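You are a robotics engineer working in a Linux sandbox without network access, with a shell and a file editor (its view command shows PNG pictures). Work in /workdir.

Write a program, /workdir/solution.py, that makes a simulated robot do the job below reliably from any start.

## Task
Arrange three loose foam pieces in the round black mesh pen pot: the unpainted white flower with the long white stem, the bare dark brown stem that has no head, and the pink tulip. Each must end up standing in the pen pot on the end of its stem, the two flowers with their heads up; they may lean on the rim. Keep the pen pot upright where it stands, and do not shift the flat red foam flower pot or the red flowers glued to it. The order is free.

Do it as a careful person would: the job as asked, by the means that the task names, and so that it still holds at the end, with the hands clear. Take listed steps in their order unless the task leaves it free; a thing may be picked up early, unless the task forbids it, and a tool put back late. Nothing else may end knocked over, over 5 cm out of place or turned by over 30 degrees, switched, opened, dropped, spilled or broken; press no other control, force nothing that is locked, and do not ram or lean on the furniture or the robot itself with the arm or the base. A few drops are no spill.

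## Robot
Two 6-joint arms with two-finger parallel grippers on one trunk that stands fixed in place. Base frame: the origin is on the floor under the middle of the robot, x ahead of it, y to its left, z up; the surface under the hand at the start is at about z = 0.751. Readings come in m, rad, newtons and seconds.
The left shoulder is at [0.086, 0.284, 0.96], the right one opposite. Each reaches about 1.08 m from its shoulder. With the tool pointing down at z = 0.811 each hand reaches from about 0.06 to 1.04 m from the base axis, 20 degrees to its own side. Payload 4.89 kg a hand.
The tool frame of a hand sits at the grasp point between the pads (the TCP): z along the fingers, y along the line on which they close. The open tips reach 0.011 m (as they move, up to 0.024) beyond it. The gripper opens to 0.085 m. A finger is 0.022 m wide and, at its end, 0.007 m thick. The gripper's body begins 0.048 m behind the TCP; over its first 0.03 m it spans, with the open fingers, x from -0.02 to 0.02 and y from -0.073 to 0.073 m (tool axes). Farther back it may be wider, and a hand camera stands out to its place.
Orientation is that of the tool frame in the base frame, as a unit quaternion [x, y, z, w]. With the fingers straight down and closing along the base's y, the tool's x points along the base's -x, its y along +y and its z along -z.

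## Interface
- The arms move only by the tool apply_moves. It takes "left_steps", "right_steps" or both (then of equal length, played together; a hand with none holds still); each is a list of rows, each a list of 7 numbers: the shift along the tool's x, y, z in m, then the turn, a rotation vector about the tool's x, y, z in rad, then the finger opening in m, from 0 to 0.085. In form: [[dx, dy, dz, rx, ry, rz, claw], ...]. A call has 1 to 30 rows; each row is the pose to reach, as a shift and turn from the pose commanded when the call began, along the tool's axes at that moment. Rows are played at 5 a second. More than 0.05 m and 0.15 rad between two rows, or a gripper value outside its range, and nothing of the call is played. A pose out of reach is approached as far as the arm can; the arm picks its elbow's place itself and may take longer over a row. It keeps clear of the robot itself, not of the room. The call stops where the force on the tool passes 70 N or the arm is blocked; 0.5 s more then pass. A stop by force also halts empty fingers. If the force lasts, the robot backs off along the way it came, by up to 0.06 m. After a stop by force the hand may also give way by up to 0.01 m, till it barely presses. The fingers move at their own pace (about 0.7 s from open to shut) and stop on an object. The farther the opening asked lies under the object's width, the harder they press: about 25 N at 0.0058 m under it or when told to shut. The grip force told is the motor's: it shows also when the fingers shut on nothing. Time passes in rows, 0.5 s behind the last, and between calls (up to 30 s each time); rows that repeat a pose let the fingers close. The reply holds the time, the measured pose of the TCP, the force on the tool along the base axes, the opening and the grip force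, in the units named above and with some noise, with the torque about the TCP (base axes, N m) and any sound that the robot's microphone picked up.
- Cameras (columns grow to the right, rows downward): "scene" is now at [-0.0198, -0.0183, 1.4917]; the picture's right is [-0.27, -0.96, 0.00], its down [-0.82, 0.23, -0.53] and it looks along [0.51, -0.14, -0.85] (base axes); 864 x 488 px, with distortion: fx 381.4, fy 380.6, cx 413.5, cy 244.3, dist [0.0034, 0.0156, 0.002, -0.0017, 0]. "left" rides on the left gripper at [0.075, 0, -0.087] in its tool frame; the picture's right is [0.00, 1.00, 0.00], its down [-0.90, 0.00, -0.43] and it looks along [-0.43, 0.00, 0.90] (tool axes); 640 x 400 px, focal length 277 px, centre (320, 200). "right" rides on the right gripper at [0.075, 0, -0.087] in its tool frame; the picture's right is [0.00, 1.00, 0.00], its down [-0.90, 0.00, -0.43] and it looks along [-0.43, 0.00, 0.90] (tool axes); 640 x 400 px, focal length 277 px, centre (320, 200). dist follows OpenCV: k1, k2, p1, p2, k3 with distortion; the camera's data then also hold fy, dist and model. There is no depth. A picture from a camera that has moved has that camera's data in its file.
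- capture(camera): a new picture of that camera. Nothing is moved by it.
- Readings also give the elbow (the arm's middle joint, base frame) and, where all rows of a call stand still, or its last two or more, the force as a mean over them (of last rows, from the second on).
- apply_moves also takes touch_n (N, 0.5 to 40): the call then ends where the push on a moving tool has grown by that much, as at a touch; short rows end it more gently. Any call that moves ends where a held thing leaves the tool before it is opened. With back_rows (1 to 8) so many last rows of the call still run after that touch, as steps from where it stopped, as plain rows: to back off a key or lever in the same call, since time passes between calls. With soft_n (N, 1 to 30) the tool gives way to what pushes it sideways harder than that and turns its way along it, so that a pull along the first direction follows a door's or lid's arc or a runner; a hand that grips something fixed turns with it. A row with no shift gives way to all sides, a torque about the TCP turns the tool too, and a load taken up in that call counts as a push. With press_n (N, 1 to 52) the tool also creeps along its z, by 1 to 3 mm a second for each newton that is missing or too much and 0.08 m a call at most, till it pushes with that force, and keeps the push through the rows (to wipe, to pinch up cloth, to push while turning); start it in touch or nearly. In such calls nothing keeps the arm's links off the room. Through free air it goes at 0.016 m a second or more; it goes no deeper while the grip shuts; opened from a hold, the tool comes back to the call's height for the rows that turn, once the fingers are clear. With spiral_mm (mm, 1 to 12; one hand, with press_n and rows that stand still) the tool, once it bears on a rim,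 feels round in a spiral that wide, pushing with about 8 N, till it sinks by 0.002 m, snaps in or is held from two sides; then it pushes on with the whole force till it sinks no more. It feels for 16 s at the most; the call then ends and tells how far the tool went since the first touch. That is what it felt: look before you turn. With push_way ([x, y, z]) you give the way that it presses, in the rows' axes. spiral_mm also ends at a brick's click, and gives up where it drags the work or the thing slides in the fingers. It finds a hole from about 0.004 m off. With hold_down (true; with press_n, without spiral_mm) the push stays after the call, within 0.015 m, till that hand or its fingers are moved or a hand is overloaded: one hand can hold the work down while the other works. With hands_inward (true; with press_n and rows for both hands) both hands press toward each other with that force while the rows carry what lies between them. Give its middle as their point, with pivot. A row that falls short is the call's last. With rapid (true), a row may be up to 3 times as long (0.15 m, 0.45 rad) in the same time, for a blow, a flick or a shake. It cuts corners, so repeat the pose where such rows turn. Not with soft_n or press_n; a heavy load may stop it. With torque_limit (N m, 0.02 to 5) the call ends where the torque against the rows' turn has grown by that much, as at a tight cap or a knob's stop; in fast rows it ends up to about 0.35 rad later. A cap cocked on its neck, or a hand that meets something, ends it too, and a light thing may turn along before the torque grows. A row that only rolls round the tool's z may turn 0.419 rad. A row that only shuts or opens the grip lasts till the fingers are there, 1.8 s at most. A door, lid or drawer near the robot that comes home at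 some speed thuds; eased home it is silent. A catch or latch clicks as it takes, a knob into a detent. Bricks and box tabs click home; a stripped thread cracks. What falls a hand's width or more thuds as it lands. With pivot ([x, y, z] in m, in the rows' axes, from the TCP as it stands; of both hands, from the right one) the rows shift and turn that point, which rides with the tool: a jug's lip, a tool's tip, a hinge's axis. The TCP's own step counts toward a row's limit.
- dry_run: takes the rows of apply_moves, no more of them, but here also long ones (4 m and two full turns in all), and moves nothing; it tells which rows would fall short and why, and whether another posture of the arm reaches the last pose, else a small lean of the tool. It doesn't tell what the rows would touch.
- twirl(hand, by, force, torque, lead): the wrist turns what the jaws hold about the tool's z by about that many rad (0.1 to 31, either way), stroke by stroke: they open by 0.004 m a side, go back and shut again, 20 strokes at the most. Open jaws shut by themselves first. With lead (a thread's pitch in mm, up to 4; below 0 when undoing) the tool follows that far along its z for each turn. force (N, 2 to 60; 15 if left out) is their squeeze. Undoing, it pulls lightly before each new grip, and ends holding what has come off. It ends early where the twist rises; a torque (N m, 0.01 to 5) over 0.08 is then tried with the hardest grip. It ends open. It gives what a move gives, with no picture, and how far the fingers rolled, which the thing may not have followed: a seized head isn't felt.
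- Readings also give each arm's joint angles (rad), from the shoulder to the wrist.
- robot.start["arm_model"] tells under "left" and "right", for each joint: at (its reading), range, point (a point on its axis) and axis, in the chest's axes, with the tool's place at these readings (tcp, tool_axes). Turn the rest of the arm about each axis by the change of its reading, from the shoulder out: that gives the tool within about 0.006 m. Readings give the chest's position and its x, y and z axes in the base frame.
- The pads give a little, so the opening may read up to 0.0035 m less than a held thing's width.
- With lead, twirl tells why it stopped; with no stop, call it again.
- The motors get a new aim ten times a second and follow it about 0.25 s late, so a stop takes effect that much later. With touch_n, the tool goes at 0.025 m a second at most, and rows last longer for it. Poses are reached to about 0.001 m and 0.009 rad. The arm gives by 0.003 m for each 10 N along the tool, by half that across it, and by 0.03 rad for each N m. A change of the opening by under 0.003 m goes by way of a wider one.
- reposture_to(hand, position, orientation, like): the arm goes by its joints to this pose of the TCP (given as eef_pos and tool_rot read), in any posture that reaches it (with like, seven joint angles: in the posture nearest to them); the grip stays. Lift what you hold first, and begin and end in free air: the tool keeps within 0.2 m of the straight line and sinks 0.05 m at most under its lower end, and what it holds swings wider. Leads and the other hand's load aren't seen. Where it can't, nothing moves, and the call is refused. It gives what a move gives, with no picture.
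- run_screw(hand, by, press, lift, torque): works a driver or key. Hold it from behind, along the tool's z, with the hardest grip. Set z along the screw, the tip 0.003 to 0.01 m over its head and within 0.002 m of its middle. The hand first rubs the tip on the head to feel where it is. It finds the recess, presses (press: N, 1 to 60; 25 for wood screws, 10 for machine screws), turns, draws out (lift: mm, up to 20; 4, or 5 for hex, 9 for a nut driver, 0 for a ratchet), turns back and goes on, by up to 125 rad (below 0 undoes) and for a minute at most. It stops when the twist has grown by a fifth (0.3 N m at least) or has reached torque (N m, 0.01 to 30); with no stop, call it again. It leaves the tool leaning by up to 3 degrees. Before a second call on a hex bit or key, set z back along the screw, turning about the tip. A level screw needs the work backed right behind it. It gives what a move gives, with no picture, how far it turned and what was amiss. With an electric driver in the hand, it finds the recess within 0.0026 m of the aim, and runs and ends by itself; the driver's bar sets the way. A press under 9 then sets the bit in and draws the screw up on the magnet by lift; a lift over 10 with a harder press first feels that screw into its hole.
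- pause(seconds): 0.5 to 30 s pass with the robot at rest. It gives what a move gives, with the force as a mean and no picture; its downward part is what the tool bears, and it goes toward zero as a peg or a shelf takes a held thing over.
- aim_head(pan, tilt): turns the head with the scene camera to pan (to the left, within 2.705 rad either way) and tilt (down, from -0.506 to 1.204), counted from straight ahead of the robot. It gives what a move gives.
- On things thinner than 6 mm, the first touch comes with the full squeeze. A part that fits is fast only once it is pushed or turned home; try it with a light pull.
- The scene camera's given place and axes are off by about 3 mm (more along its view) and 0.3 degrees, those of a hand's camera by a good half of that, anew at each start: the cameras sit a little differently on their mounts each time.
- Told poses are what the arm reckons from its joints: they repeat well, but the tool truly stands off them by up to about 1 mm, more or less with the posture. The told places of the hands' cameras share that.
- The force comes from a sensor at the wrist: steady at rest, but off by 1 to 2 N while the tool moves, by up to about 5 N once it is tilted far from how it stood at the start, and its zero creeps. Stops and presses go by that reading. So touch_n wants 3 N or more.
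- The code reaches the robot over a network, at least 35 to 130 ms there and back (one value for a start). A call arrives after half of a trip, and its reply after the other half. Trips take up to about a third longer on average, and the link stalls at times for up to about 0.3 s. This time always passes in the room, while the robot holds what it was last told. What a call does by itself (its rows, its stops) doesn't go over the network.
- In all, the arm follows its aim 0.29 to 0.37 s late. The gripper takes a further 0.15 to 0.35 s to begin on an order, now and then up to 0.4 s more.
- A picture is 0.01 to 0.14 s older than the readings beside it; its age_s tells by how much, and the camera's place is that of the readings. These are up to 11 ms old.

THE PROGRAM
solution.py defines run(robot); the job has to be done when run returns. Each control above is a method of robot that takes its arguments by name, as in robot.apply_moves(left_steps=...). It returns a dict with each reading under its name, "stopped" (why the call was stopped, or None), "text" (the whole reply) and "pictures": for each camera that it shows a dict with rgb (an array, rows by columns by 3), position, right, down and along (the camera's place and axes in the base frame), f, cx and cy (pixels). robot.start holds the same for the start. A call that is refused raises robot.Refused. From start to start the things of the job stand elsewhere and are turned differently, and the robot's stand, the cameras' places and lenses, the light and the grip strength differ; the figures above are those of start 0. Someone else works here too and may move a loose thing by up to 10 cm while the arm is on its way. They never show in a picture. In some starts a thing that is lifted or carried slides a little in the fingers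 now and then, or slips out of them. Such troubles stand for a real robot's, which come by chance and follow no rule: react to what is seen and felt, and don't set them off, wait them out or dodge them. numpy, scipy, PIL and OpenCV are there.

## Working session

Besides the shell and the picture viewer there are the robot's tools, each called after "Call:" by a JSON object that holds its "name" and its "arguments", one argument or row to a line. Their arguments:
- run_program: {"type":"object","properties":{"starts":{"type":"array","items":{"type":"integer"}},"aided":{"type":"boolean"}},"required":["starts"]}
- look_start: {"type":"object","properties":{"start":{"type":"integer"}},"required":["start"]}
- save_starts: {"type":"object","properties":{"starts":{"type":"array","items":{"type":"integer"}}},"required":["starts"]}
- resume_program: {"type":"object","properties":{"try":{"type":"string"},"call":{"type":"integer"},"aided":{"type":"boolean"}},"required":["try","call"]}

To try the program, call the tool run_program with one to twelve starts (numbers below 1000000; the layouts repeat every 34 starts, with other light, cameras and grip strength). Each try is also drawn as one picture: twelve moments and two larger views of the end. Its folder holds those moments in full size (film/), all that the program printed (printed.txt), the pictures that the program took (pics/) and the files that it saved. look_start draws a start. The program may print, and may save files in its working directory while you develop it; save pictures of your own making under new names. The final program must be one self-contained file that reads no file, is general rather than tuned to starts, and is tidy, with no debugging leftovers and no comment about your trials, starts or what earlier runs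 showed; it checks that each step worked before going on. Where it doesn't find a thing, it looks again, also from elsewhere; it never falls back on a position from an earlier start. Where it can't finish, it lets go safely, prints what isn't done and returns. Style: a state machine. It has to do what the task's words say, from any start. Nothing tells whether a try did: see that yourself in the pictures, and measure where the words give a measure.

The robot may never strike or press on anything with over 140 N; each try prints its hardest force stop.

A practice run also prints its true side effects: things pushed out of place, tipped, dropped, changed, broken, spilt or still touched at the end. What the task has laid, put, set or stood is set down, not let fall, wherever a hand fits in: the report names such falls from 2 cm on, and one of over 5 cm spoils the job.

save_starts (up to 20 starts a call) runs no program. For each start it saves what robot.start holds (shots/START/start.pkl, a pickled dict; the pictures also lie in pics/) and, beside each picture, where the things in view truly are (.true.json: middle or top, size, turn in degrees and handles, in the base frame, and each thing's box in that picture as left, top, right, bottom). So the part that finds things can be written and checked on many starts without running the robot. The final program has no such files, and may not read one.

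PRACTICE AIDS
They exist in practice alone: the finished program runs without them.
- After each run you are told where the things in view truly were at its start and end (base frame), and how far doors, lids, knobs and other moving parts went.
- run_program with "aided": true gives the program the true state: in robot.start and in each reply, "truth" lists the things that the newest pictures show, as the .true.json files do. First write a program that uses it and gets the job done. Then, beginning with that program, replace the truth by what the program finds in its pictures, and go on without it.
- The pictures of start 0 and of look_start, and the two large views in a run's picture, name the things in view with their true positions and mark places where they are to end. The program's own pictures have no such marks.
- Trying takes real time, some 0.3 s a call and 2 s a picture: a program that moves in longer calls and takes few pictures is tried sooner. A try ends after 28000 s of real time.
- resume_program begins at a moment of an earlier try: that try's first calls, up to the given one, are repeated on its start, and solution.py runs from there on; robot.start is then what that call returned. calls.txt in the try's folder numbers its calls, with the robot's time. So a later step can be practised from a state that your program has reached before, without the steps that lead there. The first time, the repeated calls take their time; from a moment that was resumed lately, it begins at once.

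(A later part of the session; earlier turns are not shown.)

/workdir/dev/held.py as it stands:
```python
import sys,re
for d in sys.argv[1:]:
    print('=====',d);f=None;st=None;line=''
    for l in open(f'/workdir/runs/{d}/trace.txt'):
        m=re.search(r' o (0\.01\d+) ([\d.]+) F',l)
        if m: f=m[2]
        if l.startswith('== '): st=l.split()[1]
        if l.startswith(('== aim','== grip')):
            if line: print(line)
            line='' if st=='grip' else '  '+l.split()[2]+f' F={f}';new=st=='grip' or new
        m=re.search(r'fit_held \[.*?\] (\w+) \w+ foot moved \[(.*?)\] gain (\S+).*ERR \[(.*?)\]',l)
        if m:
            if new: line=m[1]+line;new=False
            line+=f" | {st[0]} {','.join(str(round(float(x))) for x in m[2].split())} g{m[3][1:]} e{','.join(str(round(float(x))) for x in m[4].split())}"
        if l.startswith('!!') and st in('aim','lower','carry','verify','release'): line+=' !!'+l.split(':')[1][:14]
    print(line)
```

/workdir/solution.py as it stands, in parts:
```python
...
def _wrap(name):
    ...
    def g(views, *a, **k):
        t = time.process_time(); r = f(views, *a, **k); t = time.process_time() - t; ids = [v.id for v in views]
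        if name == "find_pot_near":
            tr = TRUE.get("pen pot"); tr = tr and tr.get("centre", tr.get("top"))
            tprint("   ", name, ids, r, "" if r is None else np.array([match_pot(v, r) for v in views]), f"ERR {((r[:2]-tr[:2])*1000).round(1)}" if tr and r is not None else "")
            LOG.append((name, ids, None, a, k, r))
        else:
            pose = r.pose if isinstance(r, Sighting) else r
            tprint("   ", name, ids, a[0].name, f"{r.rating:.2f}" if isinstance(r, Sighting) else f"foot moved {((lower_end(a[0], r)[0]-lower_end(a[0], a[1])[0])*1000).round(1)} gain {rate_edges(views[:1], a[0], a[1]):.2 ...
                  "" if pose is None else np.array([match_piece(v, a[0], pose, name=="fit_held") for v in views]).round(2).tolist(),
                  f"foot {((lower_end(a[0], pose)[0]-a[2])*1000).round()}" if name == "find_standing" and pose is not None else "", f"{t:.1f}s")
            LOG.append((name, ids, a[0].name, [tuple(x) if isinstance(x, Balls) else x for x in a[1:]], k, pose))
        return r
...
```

```bash
cd /workdir/dev; sed -i 's/\[tuple(x) if isinstance(x, Balls) else x for x in a\[1:\]\]/[[tuple(y) if isinstance(y, Balls) else y for y in x] if isinstance(x, list) else x for x in a[1:]]/' tracing.txt; grep -c "tuple(y)" tracing.txt; ls ../runs/009_start30/pics | head -5; cut -c1-260 ../runs/009_start30/trace.txt | awk '/== release/{n++} n>=1' | head -90
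```

```text
1
000_left.json
000_left.png
000_right.json
000_right.png
000_scene.json
== release t=100.9 cpu=31
      #42 l 9 [0.5264, 0.1365, 0.9012] o 0.0445 0.0 F [-0.7, -1.5, -1.2] q [-0.113, 0.489, 0.0, 1.85, 1.405, 0.599, -1.71]  
      #43 l 9 [0.5515, 0.1983, 0.9352] o 0.0445 0.1 F [-0.5, -2.5, -1.8] q [-0.216, 0.48, 0.0, 1.738, 1.206, 0.682, -1.805]  
== verify t=106.0 cpu=31
      #44 r 7 [0.4935, 0.0764, 0.9875] o 0.0853 0.1 F [-0.5, 0.2, -0.3] q [0.545, 0.312, 0.0, 1.702, 2.208, 1.295, 0.195]  
      #46 r 7 [0.4615, 0.1705, 0.9951] o 0.0853 0.2 F [0.3, 0.5, 0.0] q [0.894, 0.618, 0.0, 1.141, 1.676, 1.892, 0.548]  
    find_pot_near [45, 47] [0.444 0.122 0.75 ] [0.562 0.507] ERR [0.2 0.5]
    find_standing [45, 47] brown stem 0.79 at [0.485 0.12  0.841] ax [-0.62  0.06 -0.79] n [0.05 1.   0.03] ERR [ 5.3  0.8 -4.6] [[0.91, nan, 0.81, 0.75], [0.61, nan, 0.56, 0.37]] foot [-27.   4.   5.] 2.5s
== survey t=110.5 cpu=34
      #48 l 22 [0.3809, 0.3322, 1.2379] o 0.0445 0.0 F [0.0, 0.2, 0.0] q [-0.171, -0.405, 0.0, 1.639, 1.229, 1.541, -0.131]  ['left hand out of reach, approached as far as the arm can: row 21 (row 21: the arm would meet the other arm; short by 0.01 m and 0.087
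!! SURVEY (brown stem): the left arm stopped short (held up)
== recover t=118.3 cpu=34
== survey t=118.3 cpu=34
      #49 l 3 [0.3809, 0.3322, 1.2379] o 0.0853 0.0 F [0.3, -0.3, -0.2] q [-0.171, -0.405, 0.0, 1.639, 1.229, 1.541, -0.131]  
      #50 r 15 [0.4614, 0.1706, 0.9951] o 0.0853 0.0 F [0.3, -0.2, 0.3] q [0.894, 0.62, 0.0, 1.141, 1.676, 1.892, 0.548] stopped in row 1 (left hand): the arm was blocked (arm near the other arm); the commanded pose is now the measured one ['right hand out of 
!! SURVEY (brown stem): the right arm stopped short (stopped in row 1 (left hand): the arm was blocked (arm near the other arm); the commanded pose is now the measured one)
== recover t=121.3 cpu=34
== survey t=121.3 cpu=34
      #51 r 15 [0.4603, 0.1664, 0.9973] o 0.0853 0.0 F [0.5, 0.6, 0.1] q [0.89, 0.607, 0.0, 1.155, 1.681, 1.892, 0.546]  ['right hand out of reach, approached as far as the arm can: row 1 (row 1: the arm would meet the other arm; short by 0.035 m and 0.035 rad
!! SURVEY (brown stem): the right arm stopped short (held up)
== recover t=122.2 cpu=34
== survey t=122.2 cpu=34
      #52 r 15 [0.3784, -0.3239, 1.2327] o 0.0853 0.1 F [0.3, 0.4, -0.3] q [-0.124, -0.405, 0.0, 1.653, 1.244, 1.567, 0.003]  
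    find_lying [53] pink tulip 0.54 at [ 0.65  -0.055  0.79 ] ax [-1.    0.03  0.08] n [0.09 0.37 0.92] ERR [ 1.5 -9.2 -8.5] [[0.38, 0.75, 0.6, 0.46]]  1.9s
    find_lying [53] white flower 0.86 at [ 0.381 -0.127  0.755] ax [-0.9   0.43 -0.  ] n [-0. -0.  1.] ERR [ 0.9 -7.9 -1. ] [[0.98, 0.8, 0.96, 0.96]]  1.4s
    find_pot_near [53] [0.444 0.114 0.75 ] [0.332] ERR [-0.4 -8.1]
== inspect t=126.0 cpu=38
      #54 r 16 [0.6551, -0.1799, 0.9062] o 0.0853 0.0 F [-0.7, 0.0, 0.1] q [-0.106, 0.445, 0.0, 1.838, 2.204, 0.801, 1.325]  
      #56 r 13 [0.6754, -0.0142, 0.9572] o 0.0853 0.0 F [0.9, -0.2, -0.7] q [0.476, 0.806, 0.0, 0.876, 1.424, 1.801, 2.213]  
    find_lying [55, 57] pink tulip 0.50 at [ 0.647 -0.047  0.799] ax [-1.    0.03  0.02] n [0.03 0.38 0.92] ERR [-0.6 -0.7 -0.4] [[0.58, 0.91, 0.75, 0.35], [0.54, 0.91, 0.47, 0.33]]  3.8s
== approach t=137.3 cpu=42
      #58 r 3 [0.6754, -0.0142, 0.9572] o 0.0304 0.1 F [0.5, -0.5, -0.5] q [0.476, 0.806, 0.0, 0.876, 1.424, 1.801, 2.213]  
      #59 r 22 [0.6719, -0.0244, 0.9356] o 0.0304 0.1 F [0.6, 0.1, 0.9] q [0.524, 0.693, 0.0, 1.197, 1.819, 1.984, -0.072]  
      #60 r 22 [0.6669, -0.0349, 0.9134] o 0.0304 0.0 F [0.6, 1.0, 0.8] q [0.569, 0.651, 0.0, 1.45, 2.222, 2.169, -2.398]  
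      #61 r 2 [0.667, -0.0351, 0.9126] o 0.0304 0.2 F [0.5, 1.0, 0.5] q [0.571, 0.654, 0.0, 1.452, 2.225, 2.18, -2.501]  
== check_unmoved t=156.1 cpu=43
     at [ 0.647 -0.046  0.796] ax [-1.    0.02  0.05] n [0.05 0.42 0.9 ] ERR [-1.5  0.2 -3.2] [0.59  nan 0.51 0.17]
      #63 r 6 [0.6672, -0.0431, 0.8507] o 0.0304 0.0 F [0.2, 0.7, 0.3] q [0.569, 0.74, 0.0, 1.484, 2.309, 2.204, -2.52]  
== check_unmoved t=158.5 cpu=43
     at [ 0.647 -0.046  0.795] ax [-1.    0.03  0.05] n [0.05 0.44 0.89] ERR [-1.2 -0.  -3.7] [ nan  nan 0.52 0.3 ]
    plan right tilt 0.45 A0 st -0.018 score 22.3 way -2 lean at [0.51  0.092 0.915]
== grip t=158.5 cpu=44
      #65 r 9 [0.6651, -0.0558, 0.8232] o 0.0304 0.0 F [0.8, 0.8, 0.2] q [0.56, 0.768, 0.0, 1.529, 2.391, 2.224, -2.532]  
      #66 r 3 [0.6651, -0.0557, 0.8233] o 0.0169 9.7 F [0.7, 0.8, 0.2] q [0.56, 0.768, 0.0, 1.529, 2.389, 2.224, -2.532]  
      #67 r 3 [0.6651, -0.0557, 0.8233] o 0.0169 14.9 F [0.5, 0.8, 0.4] q [0.56, 0.768, 0.0, 1.529, 2.389, 2.224, -2.532]  
      #68 r 3 [0.6651, -0.0557, 0.8233] o 0.0169 24.3 F [0.8, 0.7, 0.3] q [0.56, 0.768, 0.0, 1.529, 2.389, 2.224, -2.532]  
      #69 r 3 [0.6651, -0.0557, 0.8233] o 0.0169 16.3 F [0.9, 0.5, 0.1] q [0.56, 0.768, 0.0, 1.529, 2.389, 2.224, -2.532]  
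      #70 r 3 [0.6651, -0.0557, 0.8233] o 0.0169 16.2 F [0.7, 0.2, 0.2] q [0.56, 0.768, 0.0, 1.529, 2.389, 2.224, -2.532]  
      #71 r 3 [0.6651, -0.0557, 0.8233] o 0.0169 24.1 F [0.3, 0.5, 0.1] q [0.56, 0.768, 0.0, 1.529, 2.389, 2.224, -2.532]  
      #72 r 3 [0.6651, -0.0557, 0.8233] o 0.0169 16.1 F [0.5, 0.7, 0.5] q [0.56, 0.768, 0.0, 1.529, 2.389, 2.224, -2.532]  
      #73 r 10 [0.6658, -0.0559, 0.9271] o 0.0169 16.4 F [0.4, 0.9, 0.3] q [0.557, 0.627, 0.0, 1.457, 2.169, 2.215, -2.536]  
== carry t=174.8 cpu=44
      #74 r 23 [0.4749, 0.0598, 1.0293] o 0.0169 16.3 F [-0.5, 0.8, 0.8] q [0.445, 0.194, 0.0, 2.161, 3.175, 1.047, -0.7]  
      #75 r 5 [0.4347, 0.0805, 1.0395] o 0.0169 15.8 F [-0.6, 0.6, 0.8] q [0.424, 0.253, 0.0, 2.225, 3.409, 0.803, -0.291]  
== aim t=182.0 cpu=44
      #76 l 8 [0.4585, 0.1966, 1.0263] o 0.0853 0.0 F [-0.1, 0.7, -0.8] q [-0.054, -0.169, 0.0, 2.086, 1.862, 1.096, -0.353]  
      #78 l 9 [0.5557, 0.2062, 0.9686] o 0.0853 0.1 F [0.3, -1.7, -1.8] q [-0.072, 0.497, 0.0, 1.456, 1.134, 1.077, -0.347]  
    find_pot_near [77, 79] [0.445 0.121 0.75 ] [0.469 0.446] ERR [ 0.8 -1. ]
    fit_held [77, 79, 80] pink tulip foot moved [-2.4 -3.8  1.4] gain 0.63>0.73 at [0.462 0.094 1.058] ax [0.01 0.03 1.  ] n [-0.36 -0.93  0.03] ERR [0.9 5.8 3.4] [[0.83, nan, 0.71, 0.53], [0.91, nan, 0.88, 0.86], [nan, nan, 0.73, 0.66]]  1.2s
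    plan right tilt 0.43 A0 st -0.018 score 21.9 way -4 lean at [0.514 0.093 0.912]
== lower t=187.4 cpu=46
      #81 r 2 [0.4479, 0.0805, 1.0378] o 0.0169 16.2 F [-1.4, 1.0, 1.2] q [0.379, 0.291, 0.0, 2.185, 3.351, 0.681, -0.393]  
    find_pot_near [82] [0.444 0.12  0.75 ] [0.461] ERR [-0.2 -1.6]
    fit_held [82, 83] pink tulip foot moved [0.8 1.9 1.3] gain 0.92>0.91 at [0.474 0.096 1.059] ax [-0.   -0.01  1.  ] n [-0.25 -0.97 -0.01] ERR [0.7 5.8 4.5] [[0.95, nan, 0.9, 0.87], [nan, nan, 0.75, 0.72]]  0.8s
      #84 r 24 [0.448, 0.0799, 0.9265] o 0.0169 16.0 F [-0.9, 0.2, 1.1] q [0.377, 0.576, 0.0, 2.222, 3.672, 0.681, -0.394]  
    find_pot_near [85] [0.444 0.121 0.75 ] [0.433] ERR [-0.3 -1.4]
    fit_held [85, 86] pink tulip foot moved [2.9 2.8 0.6] gain 0.86>0.89 at [0.474 0.095 0.947] ax [-0.01 -0.01  1.  ] n [-0.28 -0.96 -0.02] ERR [-0.   5.   3.7] [[nan, nan, 0.89, 0.77], [nan, nan, 0.71, 0.43]]  0.8s
      #87 r 11 [0.4835, 0.0774, 0.9028] o 0.0169 16.2 F [-1.4, 0.3, 0.9] q [0.312, 0.623, 0.0, 2.108, 3.335, 0.524, -0.298]  
== release t=201.1 cpu=48
      #88 r 9 [0.4921, 0.0774, 0.8981] o 0.0445 0.0 F [-1.1, 0.3, 0.9] q [0.302, 0.635, 0.0, 2.079, 3.259, 0.501, -0.293]  
      #89 r 9 [0.4937, 0.0133, 0.9361] o 0.0445 0.1 F [-0.7, 0.4, -0.1] q [0.173, 0.436, 0.0, 2.185, 2.937, 0.447, -0.552]  
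== verify t=206.2 cpu=48
      #90 l 8 [0.519, 0.1999, 1.0374] o 0.0853 0.1 F [-0.7, 0.5, -0.6] q [-0.072, -0.044, 0.0, 1.958, 1.874, 1.061, 0.148]  
      #92 l 11 [0.4618, 0.0641, 1.0788] o 0.0853 0.0 F [0.0, 0.5, 0.8] q [0.649, 0.108, 0.0, 1.677, 1.813, 1.965, 0.283]  
    find_pot_near [91, 93] [0.444 0.121 0.75 ] [0.418 0.442] ERR [ 0.3 -0.8]
    find_standing [91, 93] pink tulip 0.54 at [0.521 0.089 0.901] ax [ 0.44 -0.12  0.89] n [-0.27 -0.96 -0.  ] ERR [1.7 4.  4.8] [[nan, 0.65, 0.36, 0.0], [nan, 0.48, 0.55, 0.27]] foot [-24.  -4.   9.] 8.0s
    find_standing [91, 93] brown stem 0.78 at [0.484 0.121 0.847] ax [-0.6   0.08 -0.8 ] n [0.02 1.   0.09] ERR [4.5 2.3 0.8] [[0.1, nan, 0.75, 0.46], [0.83, nan, 0.72, 0.59]] foot [-26.   9.   9.] 2.8s
== survey t=211.8 cpu=59
      #94 l 9 [0.3794, 0.3245, 1.2322] o 0.0853 0.1 F [0.3, 0.3, -0.2] q [-0.127, -0.407, 0.0, 1.656, 1.253, 1.564, -0.01]  
      #95 r 15 [0.3805, -0.3233, 1.2336] o 0.0445 0.0 F [0.7, -0.2, 0.6] q [-0.122, -0.4, 0.0, 1.648, 1.25, 1.567, -0.002]  
      #96 r 3 [0.3804, -0.3242, 1.2334] o 0.0853 0.0 F [0.5, -0.1, 0.5] q [-0.122, -0.4, 0.0, 1.649, 1.25, 1.571, -0.002]  
    find_lying [97] white flower 0.86 at [ 0.381 -0.127  0.755] ax [-0.9   0.43 -0.  ] n [-0. -0.  1.] ERR [ 1.  -7.9 -1. ] [[0.98, 0.8, 0.97, 0.96]]  1.4s
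    find_pot_near [97] [0.442 0.115 0.75 ] [0.309] ERR [-1.9 -7.3]
== inspect t=231.2 cpu=60
      #98 r 11 [0.4293, -0.2476, 0.912] o 0.0853 0.1 F [-0.3, -0.4, 0.5] q [-0.272, 0.003, 0.0, 2.248, 1.808, 0.998, 0.518]  
      #100 r 14 [0.4272, -0.0732, 0.9277] o 0.0853 0.0 F [1.0, -0.7, -0.3] q [0.555, 0.318, 0.0, 1.721, 1.689, 1.707, 2.161]  
    find_lying [99, 101] white flower 0.69 at [ 0.381 -0.119  0.755] ax [-0.91  0.42  0.  ] n [ 0. -0.  1.] ERR [ 0.9 -0.3 -1. ] [[0.99, 0.64, 0.93, 0.89], [0.56, 0.57, 0.92, 0.87]]  2.1s
== approach t=239.6 cpu=63
      #102 r 3 [0.4272, -0.0733, 0.9278] o 0.0273 0.2 F [0.6, -1.1, -0.2] q [0.553, 0.318, 0.0, 1.721, 1.689, 1.705, 2.161]  
      #103 r 22 [0.39, -0.0832, 0.9213] o 0.0273 0.1 F [0.7, 0.9, 0.4] q [0.684, 0.134, 0.0, 2.061, 2.169, 1.916, -0.033]  
```

```bash
cd /workdir/dev; grep -E "#(48|50|51) " ../runs/009_start30/trace.txt | cut -c130-700; cut -c1-130 ../runs/009_start30/trace.txt | awk '/== grip/{n++} n>=3' | grep -E "#|==" | head -32; for d in ../runs/009_*; do echo -n "${d##*start}: "; awk '/^== /{g=($2=="grip"); if(g)printf " | "} g&&/#/&&/ o 0.01/{for(i=1;i<NF;i++)if($i=="o")printf "%s ", $(i+2)}' $d/trace.txt; echo; done; head -c 600 ../runs/009_start30/calls.txt
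```

```text
ft hand out of reach, approached as far as the arm can: row 21 (row 21: the arm would meet the other arm; short by 0.01 m and 0.087 rad)']
in row 1 (left hand): the arm was blocked (arm near the other arm); the commanded pose is now the measured one ['right hand out of reach, approached as far as the arm can: row 1 (row 1: the arm would meet the other arm; short by 0.032 m and 0.035 rad)']
hand out of reach, approached as far as the arm can: row 1 (row 1: the arm would meet the other arm; short by 0.035 m and 0.035 rad)']
== grip t=257.5 cpu=64
      #108 r 9 [0.3553, -0.0914, 0.7777] o 0.0273 0.1 F [0.8, 1.3, 1.1] q [0.817, 0.501, 0.0, 2.424, 3.203, 2.11, -2.077]  
      #109 r 3 [0.3553, -0.0915, 0.7777] o 0.014 11.3 F [0.9, 1.5, 1.0] q [0.817, 0.501, 0.0, 2.423, 3.201, 2.11, -2.073]  
      #110 r 3 [0.3553, -0.0915, 0.7777] o 0.014 15.1 F [0.7, 1.5, 1.0] q [0.817, 0.501, 0.0, 2.423, 3.201, 2.11, -2.073]  
      #111 r 3 [0.3554, -0.0915, 0.7777] o 0.0135 15.4 F [0.3, 1.4, 1.2] q [0.817, 0.501, 0.0, 2.423, 3.201, 2.11, -2.073]  
      #112 r 3 [0.3553, -0.0915, 0.7777] o 0.0133 26.3 F [0.8, 1.5, 1.2] q [0.817, 0.501, 0.0, 2.423, 3.201, 2.11, -2.073]  
      #113 r 3 [0.3554, -0.0915, 0.7777] o 0.0133 15.8 F [0.2, 1.4, 1.3] q [0.817, 0.501, 0.0, 2.423, 3.201, 2.11, -2.073]  
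      #114 r 3 [0.3554, -0.0915, 0.7777] o 0.0133 16.4 F [0.6, 1.2, 0.7] q [0.817, 0.501, 0.0, 2.423, 3.201, 2.11, -2.073]  
      #115 r 3 [0.3554, -0.0915, 0.7777] o 0.0127 26.1 F [0.5, 1.4, 1.0] q [0.817, 0.501, 0.0, 2.423, 3.201, 2.11, -2.073]  
      #116 r 13 [0.3546, -0.0919, 0.9155] o 0.0127 26.0 F [0.6, 1.4, 0.8] q [0.817, 0.073, 0.0, 2.354, 2.702, 2.11, -2.073]  
== carry t=274.3 cpu=64
      #117 r 19 [0.4406, 0.1222, 1.0835] o 0.0127 25.0 F [-1.1, 0.8, 0.7] q [0.506, 0.183, 0.0, 2.014, 2.964, 0.874, -0.808]  
== aim t=278.9 cpu=64
      #118 l 11 [0.3944, 0.2267, 1.0328] o 0.0853 0.2 F [-0.8, 0.7, -0.2] q [-0.257, -0.581, 0.0, 2.412, 1.983, 0.965, 0.787]  
      #120 l 13 [0.459, 0.2844, 0.9638] o 0.0853 0.0 F [-1.1, -0.6, -0.9] q [-0.489, 0.037, 0.0, 2.159, 1.433, 0.775, 1.098]  
== lower t=285.7 cpu=66
      #123 r 4 [0.4421, 0.1251, 1.0911] o 0.0127 25.8 F [-0.3, 0.5, 0.4] q [0.525, 0.168, 0.0, 1.82, 2.447, 0.925, -1.087]  
      #126 r 24 [0.4426, 0.1252, 0.9804] o 0.0127 25.6 F [-1.0, -0.2, 0.6] q [0.527, 0.312, 0.0, 1.957, 2.717, 0.929, -1.087]  
      #129 r 13 [0.3909, 0.1276, 0.9581] o 0.0127 26.3 F [-0.4, 0.6, 0.7] q [0.642, 0.307, 0.0, 2.145, 3.14, 1.119, -1.077]  
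== release t=301.2 cpu=69
      #130 r 9 [0.3778, 0.1283, 0.9525] o 0.0445 0.1 F [-0.7, 0.8, 0.3] q [0.681, 0.314, 0.0, 2.18, 3.234, 1.183, -1.082]  
      #131 r 9 [0.3607, 0.0803, 1.0105] o 0.0445 0.1 F [-0.3, 1.1, 0.6] q [0.614, 0.079, 0.0, 2.264, 3.058, 1.138, -1.136]  
== verify t=306.2 cpu=69
      #132 l 22 [0.4177, 0.2257, 1.0882] o 0.0853 0.1 F [-0.6, 0.9, -1.1] q [-0.164, -0.41, 0.0, 2.108, 1.707, 1.072, -0.339]  
      #133 l 5 [0.4088, 0.2138, 1.113] o 0.0853 0.0 F [-1.0, 0.5, -0.7] q [-0.082, -0.485, 0.0, 2.117, 1.81, 1.143, -0.6]  
      #135 l 8 [0.5538, 0.1848, 1.062] o 0.0853 0.0 F [0.7, -0.4, -1.8] q [0.016, 0.314, 0.0, 1.407, 1.211, 1.175, -1.168]  
== survey t=315.7 cpu=87
      #137 l 14 [0.3797, 0.3215, 1.2348] o 0.0853 0.1 F [-0.2, 0.4, -0.7] q [-0.112, -0.4, 0.0, 1.646, 1.25, 1.574, 0.012]  
      #138 r 21 [0.3802, -0.3229, 1.2359] o 0.0445 0.1 F [0.3, 0.1, 0.7] q [-0.113, -0.396, 0.0, 1.641, 1.244, 1.576, 0.007]  
      #139 r 3 [0.3801, -0.3228, 1.236] o 0.0853 0.1 F [-0.2, 0.2, 0.2] q [-0.112, -0.396, 0.0, 1.641, 1.244, 1.578, 0.007]  
== finish t=344.8 cpu=87
11:  | 6.8 11.4 19.5 19.3  | 5.9 10.8 12.6 19.1 19.7  | 7.7 11.2 19.6 19.5 
15:  | 18.9 19.5  | 14.6 23.4 23.7  | 18.4 17.8 
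16:  | 9.0 12.5 13.3 22.7 23.2  | 7.5 12.7 13.1 22.8 22.8  | 7.2 10.7 13.2 21.9 22.3 
17:  | 11.2 19.2 19.6  | 9.6 17.3 17.1  | 10.1 21.2 21.2 
21:  | 12.4 19.9 19.6  | 9.8 18.4 18.3  | 14.0 19.6 19.3  |  | 
24:  | 10.0 15.4 15.7 26.8 16.9 16.8 17.4  | 8.5 15.4 15.1 26.8 16.7 17.1  | 10.1 14.8 15.4 26.8 16.5 16.8 26.6 27.3  | 7.5 14.9 14.8 25.8 17.0 16.5  | 8.3 14.6 14.9 26.7 16.4 15.9 27.1 26.8 
27:  | 19.1 18.7  | 15.2 22.3 21.4  | 16.5 21.6 22.3 
3:  | 11.3 13.8 22.9 23.0  | 8.1 13.0 22.7 23.3  | 11.1 14.4 23.5 22.6 
30:  | 11.5 14.7 25.7 16.3 16.3 25.8 16.1 16.1  | 9.7 14.9 24.3 16.3 16.2 24.1 16.1 16.4  | 11.3 15.1 15.4 26.3 15.8 16.4 26.1 26.0 
31:  | 16.8 18.1 18.7  | 15.6 21.7 20.9  | 10.1 19.6 20.0 
8:  | 11.3 18.2 17.4  | 8.3 17.4 17.5  |  |  | 12.4 18.5 18.2 
9:  | 11.7 17.5 17.6  | 8.7 16.9 16.8 17.5 17.2  | 12.2 17.4 17.2 
1 1.3 s aim_head
2 3.6 s apply_moves
3 6.4 s apply_moves
4 6.5 s capture
5 10.5 s apply_moves
6 10.6 s capture
7 13.4 s apply_moves
8 13.5 s capture
9 16.8 s apply_moves
10 17.0 s capture
11 39.3 s apply_moves
12 39.4 s capture
13 43.0 s apply_moves
14 43.1 s capture
15 50.6 s apply_moves
16 54.8 s apply_moves
17 54.9 s capture
18 57.8 s apply_moves
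19 57.9 s capture
20 60.8 s apply_moves
21 62.6 s apply_moves
22 63.9 s apply_moves
23 65.2 s apply_moves
24 66.5 s apply_moves
25 67.9 s apply_moves
26 69.2 s apply_moves
27 70.6 s apply_moves
28 73.9 s apply_moves
29 78.2 s apply_moves
30 81.8 s 
```

```bash
cd /workdir/dev; python3 held.py 009_start{24,30,11,16,3,8,21,17,15,27,31,9} 2>&1 | cut -c1-220; ls ../runs/009_start30; cat ../runs/009_start30/pics/$(ls ../runs/009_start30/pics | grep json | sed -n 10p) | tr -d ' \n' | head -c 900; ls ../runs/009_start30/pics | tr '\n' ' ' | head -c 700
```

```text
===== 009_start24
brown  t=324.9 F=26.8 | a -7,2,-2 g.47>0.85 e4,0,-2 | l 0,0,0 g.71>0.75 e4,0,-2 | l 1,1,1 g.64>0.80 e5,0,-2
pink  t=409.5 F=16.5 | a 6,5,-3 g.63>0.84 e1,-2,2 | l 0,0,0 g.80>0.86 e1,1,2 | l 0,1,1 g.79>0.89 e0,-1,2
white  t=502.0 F=26.6 | a 7,1,1 g.28>0.73 e-1,1,1 | l -1,-1,0 g.87>0.91 e0,0,2 | l 0,2,-4 g.79>0.86 e-1,-2,-3
===== 009_start30
brown  t=78.2 F=16.3 | a -5,2,-6 g.65>0.90 e5,2,-4 | l 0,1,-3 g.62>0.74 e5,2,-7 | l 0,1,2 g.71>0.79 e5,2,-1
pink  t=182.0 F=15.8 | a -2,-4,1 g.63>0.73 e1,6,3 | l 1,2,1 g.92>0.91 e1,6,4 | l 3,3,1 g.86>0.89 e0,5,4
white  t=278.9 F=25.0 | a 12,36,0 g.34>0.69 e1,0,-5 | l -1,-1,4 g.70>0.86 e1,-2,-1 | l -1,-1,0 g.85>0.87 e2,-2,-6
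===== 009_start11
brown  t=107.6 F=20.1 | a -3,-9,0 g.40>0.83 e-2,3,-3 | l 1,0,0 g.74>0.81 e-2,4,-3 | l -1,-1,0 g.90>0.88 e-3,3,-3
pink  t=241.7 F=19.8 | a 13,10,-1 g.46>0.80 e2,0,2 | l 2,1,-1 g.81>0.83 e-4,-7,2 !! it slipped ou !! it is not see
white  t=625.2 F=20.0 | a 5,3,3 g.71>0.77 e0,1,1 | l 1,-1,0 g.90>0.93 e1,2,1 | l 3,-6,-4 g.61>0.84 e1,1,1
===== 009_start16
brown  t=75.5 F=22.9 | a 47,-114,50 g.28>0.81 e6,5,-2 | l -6,-3,-1 g.63>0.80 e4,2,-2 !! it has slid i
  t=93.3 F=22.8 | a -6,-4,-1 g.54>0.87 e3,3,-2 | l 1,0,1 g.74>0.78 e3,3,-1 | l 1,0,-1 g.86>0.87 e4,3,-2
white  t=178.4 F=23.0 | a 37,-25,2 g.36>0.73 e3,-2,-2 | l 5,-6,0 g.44>0.90 e3,-1,-2 !! it has slid i
  t=193.0 F=23.2 | a 5,-4,4 g.61>0.80 e2,-2,0 | l 0,1,0 g.77>0.80 e1,-1,1 | l 1,1,0 g.55>0.77 e0,0,1
pink  t=342.0 F=21.6 | a -6,-4,1 g.55>0.68 e-1,1,2 | l -1,0,-2 g.77>0.82 e-2,1,0 | l -2,-1,-2 g.82>0.83 e-2,0,0
===== 009_start3
brown  t=72.5 F=22.8 | a -2,1,1 g.75>0.87 e4,0,1 | l 1,-1,-1 g.74>0.78 e4,2,0 | l 0,-2,-1 g.78>0.83 e4,0,-1
pink  t=282.6 F=22.3 | a -2,-18,6 g.60>0.77 e-3,0,1 | l -2,1,-1 g.75>0.80 e-3,-2,0 | l -2,-1,1 g.74>0.77 e-3,0,1
white  t=370.4 F=22.6 | a 5,2,0 g.50>0.65 e-1,1,1 | l -1,-1,-3 g.82>0.87 e-2,0,-2 | l 0,0,-2 g.77>0.81 e-1,0,-2
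===== 009_start8
brown  t=68.2 F=17.8 | a 0,2,-3 g.79>0.84 e5,3,-3 | l -1,0,1 g.74>0.74 e4,4,-2 | l 0,0,1 g.83>0.86 e5,4,-2
pink  t=161.8 F=17.0 | a 0,1,3 g.58>0.69 e-1,1,2 | l -1,-2,-3 g.66>0.72 e-2,-1,-2 | l 0,-4,0 g.77>0.87 e-2,0,2 !! it is not see
white  t=743.9 F=17.8 | a 4,1,0 g.56>0.81 e1,0,0 | l 0,0,-1 g.76>0.84 e0,-1,-1 | l 3,-6,0 g.64>0.75 e2,-2,-1
===== 009_start21
brown  t=131.9 F=19.2 | a -7,0,3 g.42>0.79 e4,-1,0 | l 1,-2,-4 g.70>0.76 e4,-2,-3 | l -1,-1,-1 g.75>0.85 e4,-3,0
pink  t=220.0 F=18.9 | a -3,-14,3 g.57>0.84 e-1,-2,-1 | l 1,2,-1 g.71>0.77 e-2,-3,-2 | l 0,0,1 g.75>0.81 e-2,0,0
white  t=307.5 F=19.6 | a 9,-6,-2 g.36>0.82 e1,-2,-2 | l 0,4,2 g.59>0.67 e0,0,-1 | l -1,4,-2 g.47>0.55 e0,0,-5 !! it is not see

===== 009_start17
brown  t=267.9 F=19.1 | a 2,3,-2 g.57>0.73 e3,-2,-2 | l -1,0,0 g.91>0.93 e3,-3,-2 | l 4,3,-1 g.97>0.97 e6,-2,-4
pink  t=347.7 F=16.8 | a 5,1,-2 g.66>0.81 e2,-1,0 | l -2,2,-1 g.82>0.89 e1,-1,-2 | l 0,-2,1 g.90>0.89 e3,0,0
white  t=434.8 F=21.1 | a 9,0,0 g.30>0.84 e1,-1,0 | l 1,2,0 g.84>0.88 e1,-1,1 | l -1,0,-1 g.85>0.88 e1,-1,0
===== 009_start15
brown  t=102.0 F=19.8 | a -5,1,-1 g.64>0.91 e3,2,0 | l 0,0,1 g.64>0.70 e4,0,0 | l 1,-1,-1 g.74>0.78 e4,1,-1
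pink  t=184.8 F=23.4 | a 2,-1,2 g.74>0.85 e1,-2,3 | l 1,-1,0 g.89>0.89 e3,0,2 | l 2,0,0 g.84>0.90 e0,-2,3
white  t=261.0 F=18.4 | a 9,0,2 g.40>0.85 e0,1,2 | l 0,0,-1 g.78>0.83 e-2,2,1 | l -2,2,-9 g.72>0.78 e-1,0,-7
===== 009_start27
brown  t=64.2 F=19.0 | a 1,-2,-2 g.86>0.87 e4,0,-1 | l 1,1,-1 g.85>0.88 e6,1,-3 | l 1,0,0 g.91>0.92 e5,-1,-2
pink  t=154.3 F=21.2 | a -4,-3,1 g.51>0.76 e0,4,-1 | l 0,-2,-4 g.68>0.79 e-2,0,-4 | l 0,-3,-2 g.69>0.81 e-1,0,-2
white  t=234.5 F=22.3 | a 1,4,3 g.70>0.72 e1,-2,3 | l 2,0,0 g.90>0.93 e1,-1,3 | l 2,-1,1 g.89>0.94 e0,-2,4
===== 009_start31
brown  t=66.1 F=17.6 | a -5,-3,-2 g.71>0.79 e3,1,-4 | l 0,0,0 g.67>0.77 e3,2,-3 | l 0,0,6 g.68>0.81 e3,3,3
white  t=155.6 F=21.0 | a -3,-2,-5 g.39>0.89 e-2,1,-4 | l -2,3,-1 g.62>0.81 e-3,2,-5 | l 2,-1,-2 g.77>0.79 e-2,1,-5
pink  t=246.9 F=20.0 | a -2,0,6 g.62>0.77 e-3,1,4 | l 3,1,0 g.71>0.78 e-1,8,5 | l 0,-2,0 g.68>0.75 e-3,3,5
===== 009_start9
brown  t=67.3 F=17.9 | a -4,3,0 g.63>0.90 e5,0,-4 | l 0,-1,-2 g.72>0.76 e5,1,-5 | l 1,0,0 g.82>0.88 e5,0,-2
pink  t=156.2 F=17.1 | a 2,-2,2 g.66>0.85 e1,0,3 | l 0,1,0 g.63>0.72 e0,0,3 | l 1,0,-2 g.68>0.74 e-1,-4,1
white  t=239.2 F=17.7 | a 2,2,0 g.73>0.80 e1,-1,1 | l 2,3,1 g.76>0.78 e0,-1,1 | l 0,-2,2 g.66>0.74 e-1,0,4
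calls.txt
film
film.png
log.pkl
pics
printed.txt
solution.py
trace.txt
{"position":[0.3969,0.5069,1.0263],"right":[0.6928,0.721,0.0024],"down":[0.721,-0.6929,-0.0042],"along":[-0.0013,0.0046,-1.0],"f":277.4,"cx":320.0,"cy":200.0,"age_s":0.024}000_left.json 000_left.png 000_right.json 000_right.png 000_scene.json 000_scene.png 005_scene.json 005_scene.png 007_left.json 007_left.png 010_left.json 010_left.png 012_scene.json 012_scene.png 015_left.json 015_left.png 017_left.json 017_left.png 021_left.json 021_left.png 024_left.json 024_left.png 039_right.json 039_right.png 042_right.json 042_right.png 043_left.json 043_left.png 045_right.json 045_right.png 046_left.json 046_left.png 049_right.json 049_right.png 050_left.json 050_left.png 057_right.json 057_right.png 059_right.json 059_right.png 067_scene.json 067_scene.png 070_right.json 070_right.png 072_right.json 072_right.png 079_right.json 079_right.png 081_right.json 081_right
```

View /workdir/runs/009_start30/film.png

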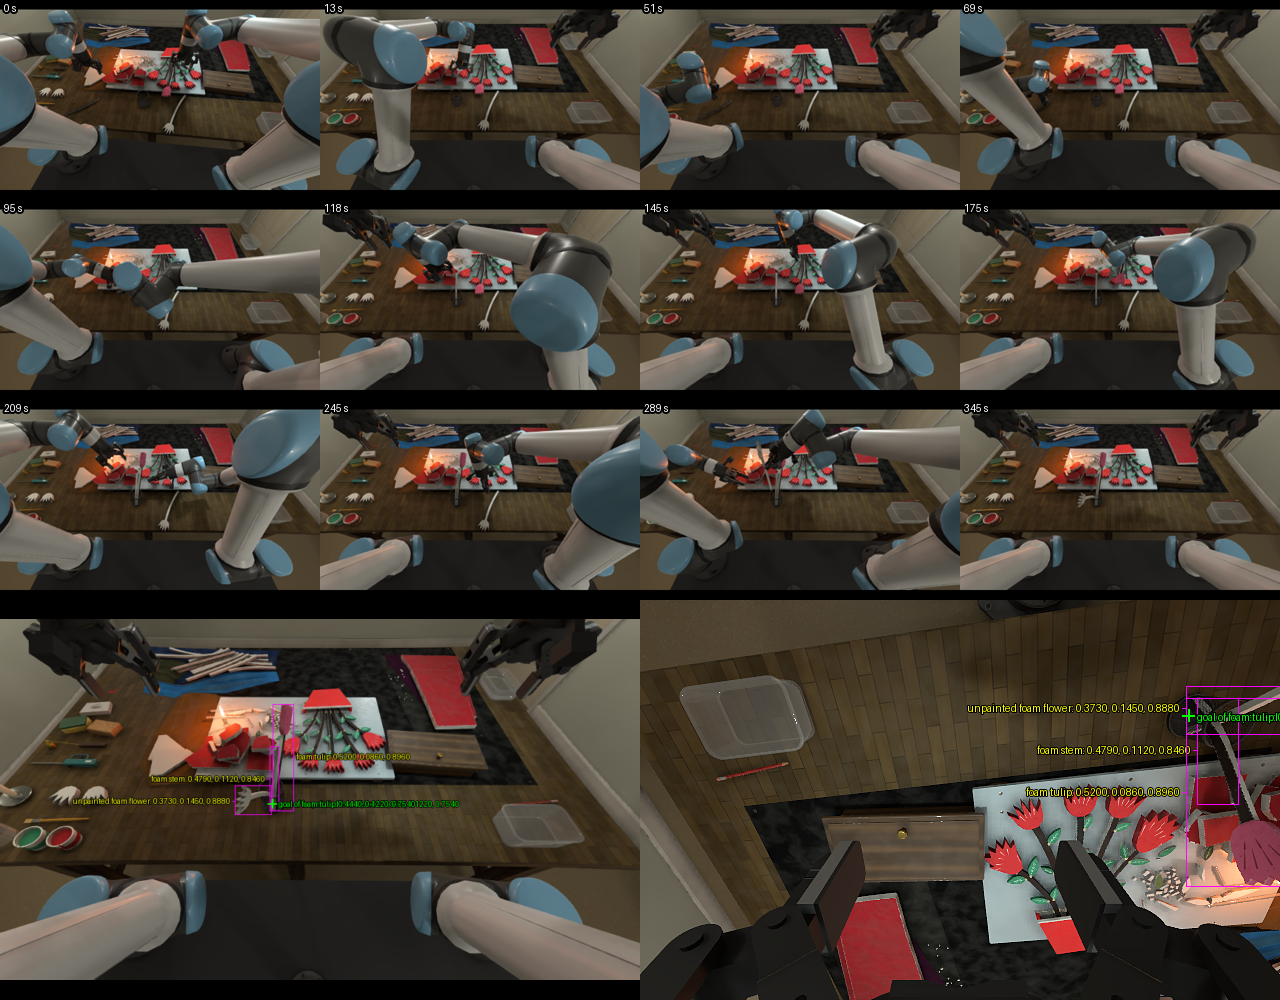

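```bash
cd /workdir; printf 'def run(robot):\n    r = robot.pause(seconds=1)\n    print(r["right_opening"], r["right_finger_force"])\n' > solution.py
```

```text
(no output)
```

Call:
{"name": "resume_program", "arguments": {
  "try": "009_start30",
  "call": 114
}}

```text
start 30: the program ran to its end; ended at 271 s after 1 calls; force stops 0; side effects: white flower broken; white flower is still touched; picture: runs/010_start30/film.png
truly, at the start (base frame, m): unpainted foam flower middle [0.38, -0.119, 0.756], turned 65.0 degrees; pen pot top [0.444, 0.122, 0.754], turned -16.0 degrees; foam stem middle [0.383, 0.538, 0.755], turned 131.0 degrees; foam tulip middle [0.648, -0.046, 0.799], turned 89.0 degrees; foam offcut middle [0.629, 0.301, 0.819], turned 96.0 degrees; foam flower middle [0.759, -0.096, 0.791], turned 90.0 degrees; foam offcut middle [0.642, 0.367, 0.786], turned 65.0 degrees; foam flower middle [0.761, -0.174, 0.791], turned 90.0 degrees; foam flower middle [0.756, -0.017, 0.791], turned 90.0 degrees; foam bar middle [0.681, 0.378, 0.795], turned 29.0 degrees; foam offcut middle [0.654, 0.278, 0.81], turned 144.0 degrees; foam scrap middle [0.69, 0.357, 0.793], turned 102.0 degrees; foam sheet offcut middle [0.624, 0.531, 0.766], turned 102.0 degrees; foam offcut middle [0.728, 0.307, 0.828], turned 121.0 degrees; foam flower middle [0.785, 0.034, 0.791], turned 90.0 degrees; foam flower middle [0.804, -0.213, 0.791], turned 90.0 degrees
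truly, at the end (base frame, m): unpainted foam flower middle [0.381, -0.118, 0.757], turned 68.0 degrees; pen pot top [0.444, 0.122, 0.754], turned -16.0 degrees; foam stem middle [0.48, 0.119, 0.846], turned 172.0 degrees; foam tulip middle [0.519, 0.085, 0.896], turned -20.0 degrees; pen pot middle [0.444, 0.122, 0.799], turned -16.0 degrees; foam flower middle [0.759, -0.095, 0.791], turned 90.0 degrees; foam flower middle [0.757, -0.016, 0.791], turned 90.0 degrees; foam flower middle [0.761, -0.173, 0.791], turned 90.0 degrees; foam offcut middle [0.628, 0.183, 0.789], turned 2.0 degrees; foam flower middle [0.786, 0.035, 0.791], turned 90.0 degrees; foam offcut middle [0.672, 0.178, 0.823], turned 94.0 degrees; foam offcut middle [0.681, 0.172, 0.806], turned 67.0 degrees; foam flower middle [0.804, -0.212, 0.791], turned 90.0 degrees; foam leaf middle [0.747, 0.117, 0.785], turned 126.0 degrees
truly, parts that move: lighter trigger slides from 0 (shut) to 9 (open) mm: -0 at the start, -0 to -0 on the way, -0 at the end; wooden box lid turns from 0 (shut) to 100 (open) degrees: -0 at the start, -0 to -0 on the way, -0 at the end
0.0133 15.6
```

Call:
{"name": "resume_program", "arguments": {
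  "try": "009_start30",
  "call": 111
}}

```text
start 30: the program ran to its end; ended at 267 s after 1 calls; force stops 0; side effects: white flower is still touched; picture: runs/011_start30/film.png
truly, at the start (base frame, m): unpainted foam flower middle [0.38, -0.119, 0.756], turned 65.0 degrees; pen pot top [0.444, 0.122, 0.754], turned -16.0 degrees; foam stem middle [0.383, 0.538, 0.755], turned 131.0 degrees; foam tulip middle [0.648, -0.046, 0.799], turned 89.0 degrees; foam offcut middle [0.629, 0.301, 0.819], turned 96.0 degrees; foam flower middle [0.759, -0.096, 0.791], turned 90.0 degrees; foam offcut middle [0.642, 0.367, 0.786], turned 65.0 degrees; foam flower middle [0.761, -0.174, 0.791], turned 90.0 degrees; foam flower middle [0.756, -0.017, 0.791], turned 90.0 degrees; foam bar middle [0.681, 0.378, 0.795], turned 29.0 degrees; foam offcut middle [0.654, 0.278, 0.81], turned 144.0 degrees; foam scrap middle [0.69, 0.357, 0.793], turned 102.0 degrees; foam sheet offcut middle [0.624, 0.531, 0.766], turned 102.0 degrees; foam offcut middle [0.728, 0.307, 0.828], turned 121.0 degrees; foam flower middle [0.785, 0.034, 0.791], turned 90.0 degrees; foam flower middle [0.804, -0.213, 0.791], turned 90.0 degrees
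truly, at the end (base frame, m): unpainted foam flower middle [0.382, -0.118, 0.757], turned 68.0 degrees; pen pot top [0.444, 0.122, 0.754], turned -16.0 degrees; foam stem middle [0.48, 0.119, 0.846], turned 172.0 degrees; foam tulip middle [0.519, 0.085, 0.896], turned -20.0 degrees; pen pot middle [0.444, 0.122, 0.799], turned -16.0 degrees; foam flower middle [0.759, -0.095, 0.791], turned 90.0 degrees; foam flower middle [0.757, -0.016, 0.791], turned 90.0 degrees; foam flower middle [0.761, -0.173, 0.791], turned 90.0 degrees; foam offcut middle [0.628, 0.183, 0.789], turned 2.0 degrees; foam flower middle [0.786, 0.035, 0.791], turned 90.0 degrees; foam offcut middle [0.672, 0.178, 0.823], turned 94.0 degrees; foam offcut middle [0.681, 0.172, 0.806], turned 67.0 degrees; foam flower middle [0.804, -0.212, 0.791], turned 90.0 degrees; foam leaf middle [0.747, 0.117, 0.785], turned 126.0 degrees
truly, parts that move: lighter trigger slides from 0 (shut) to 9 (open) mm: -0 at the start, -0 to -0 on the way, -0 at the end; wooden box lid turns from 0 (shut) to 100 (open) degrees: -0 at the start, -0 to -0 on the way, -0 at the end
0.0135 14.7
```

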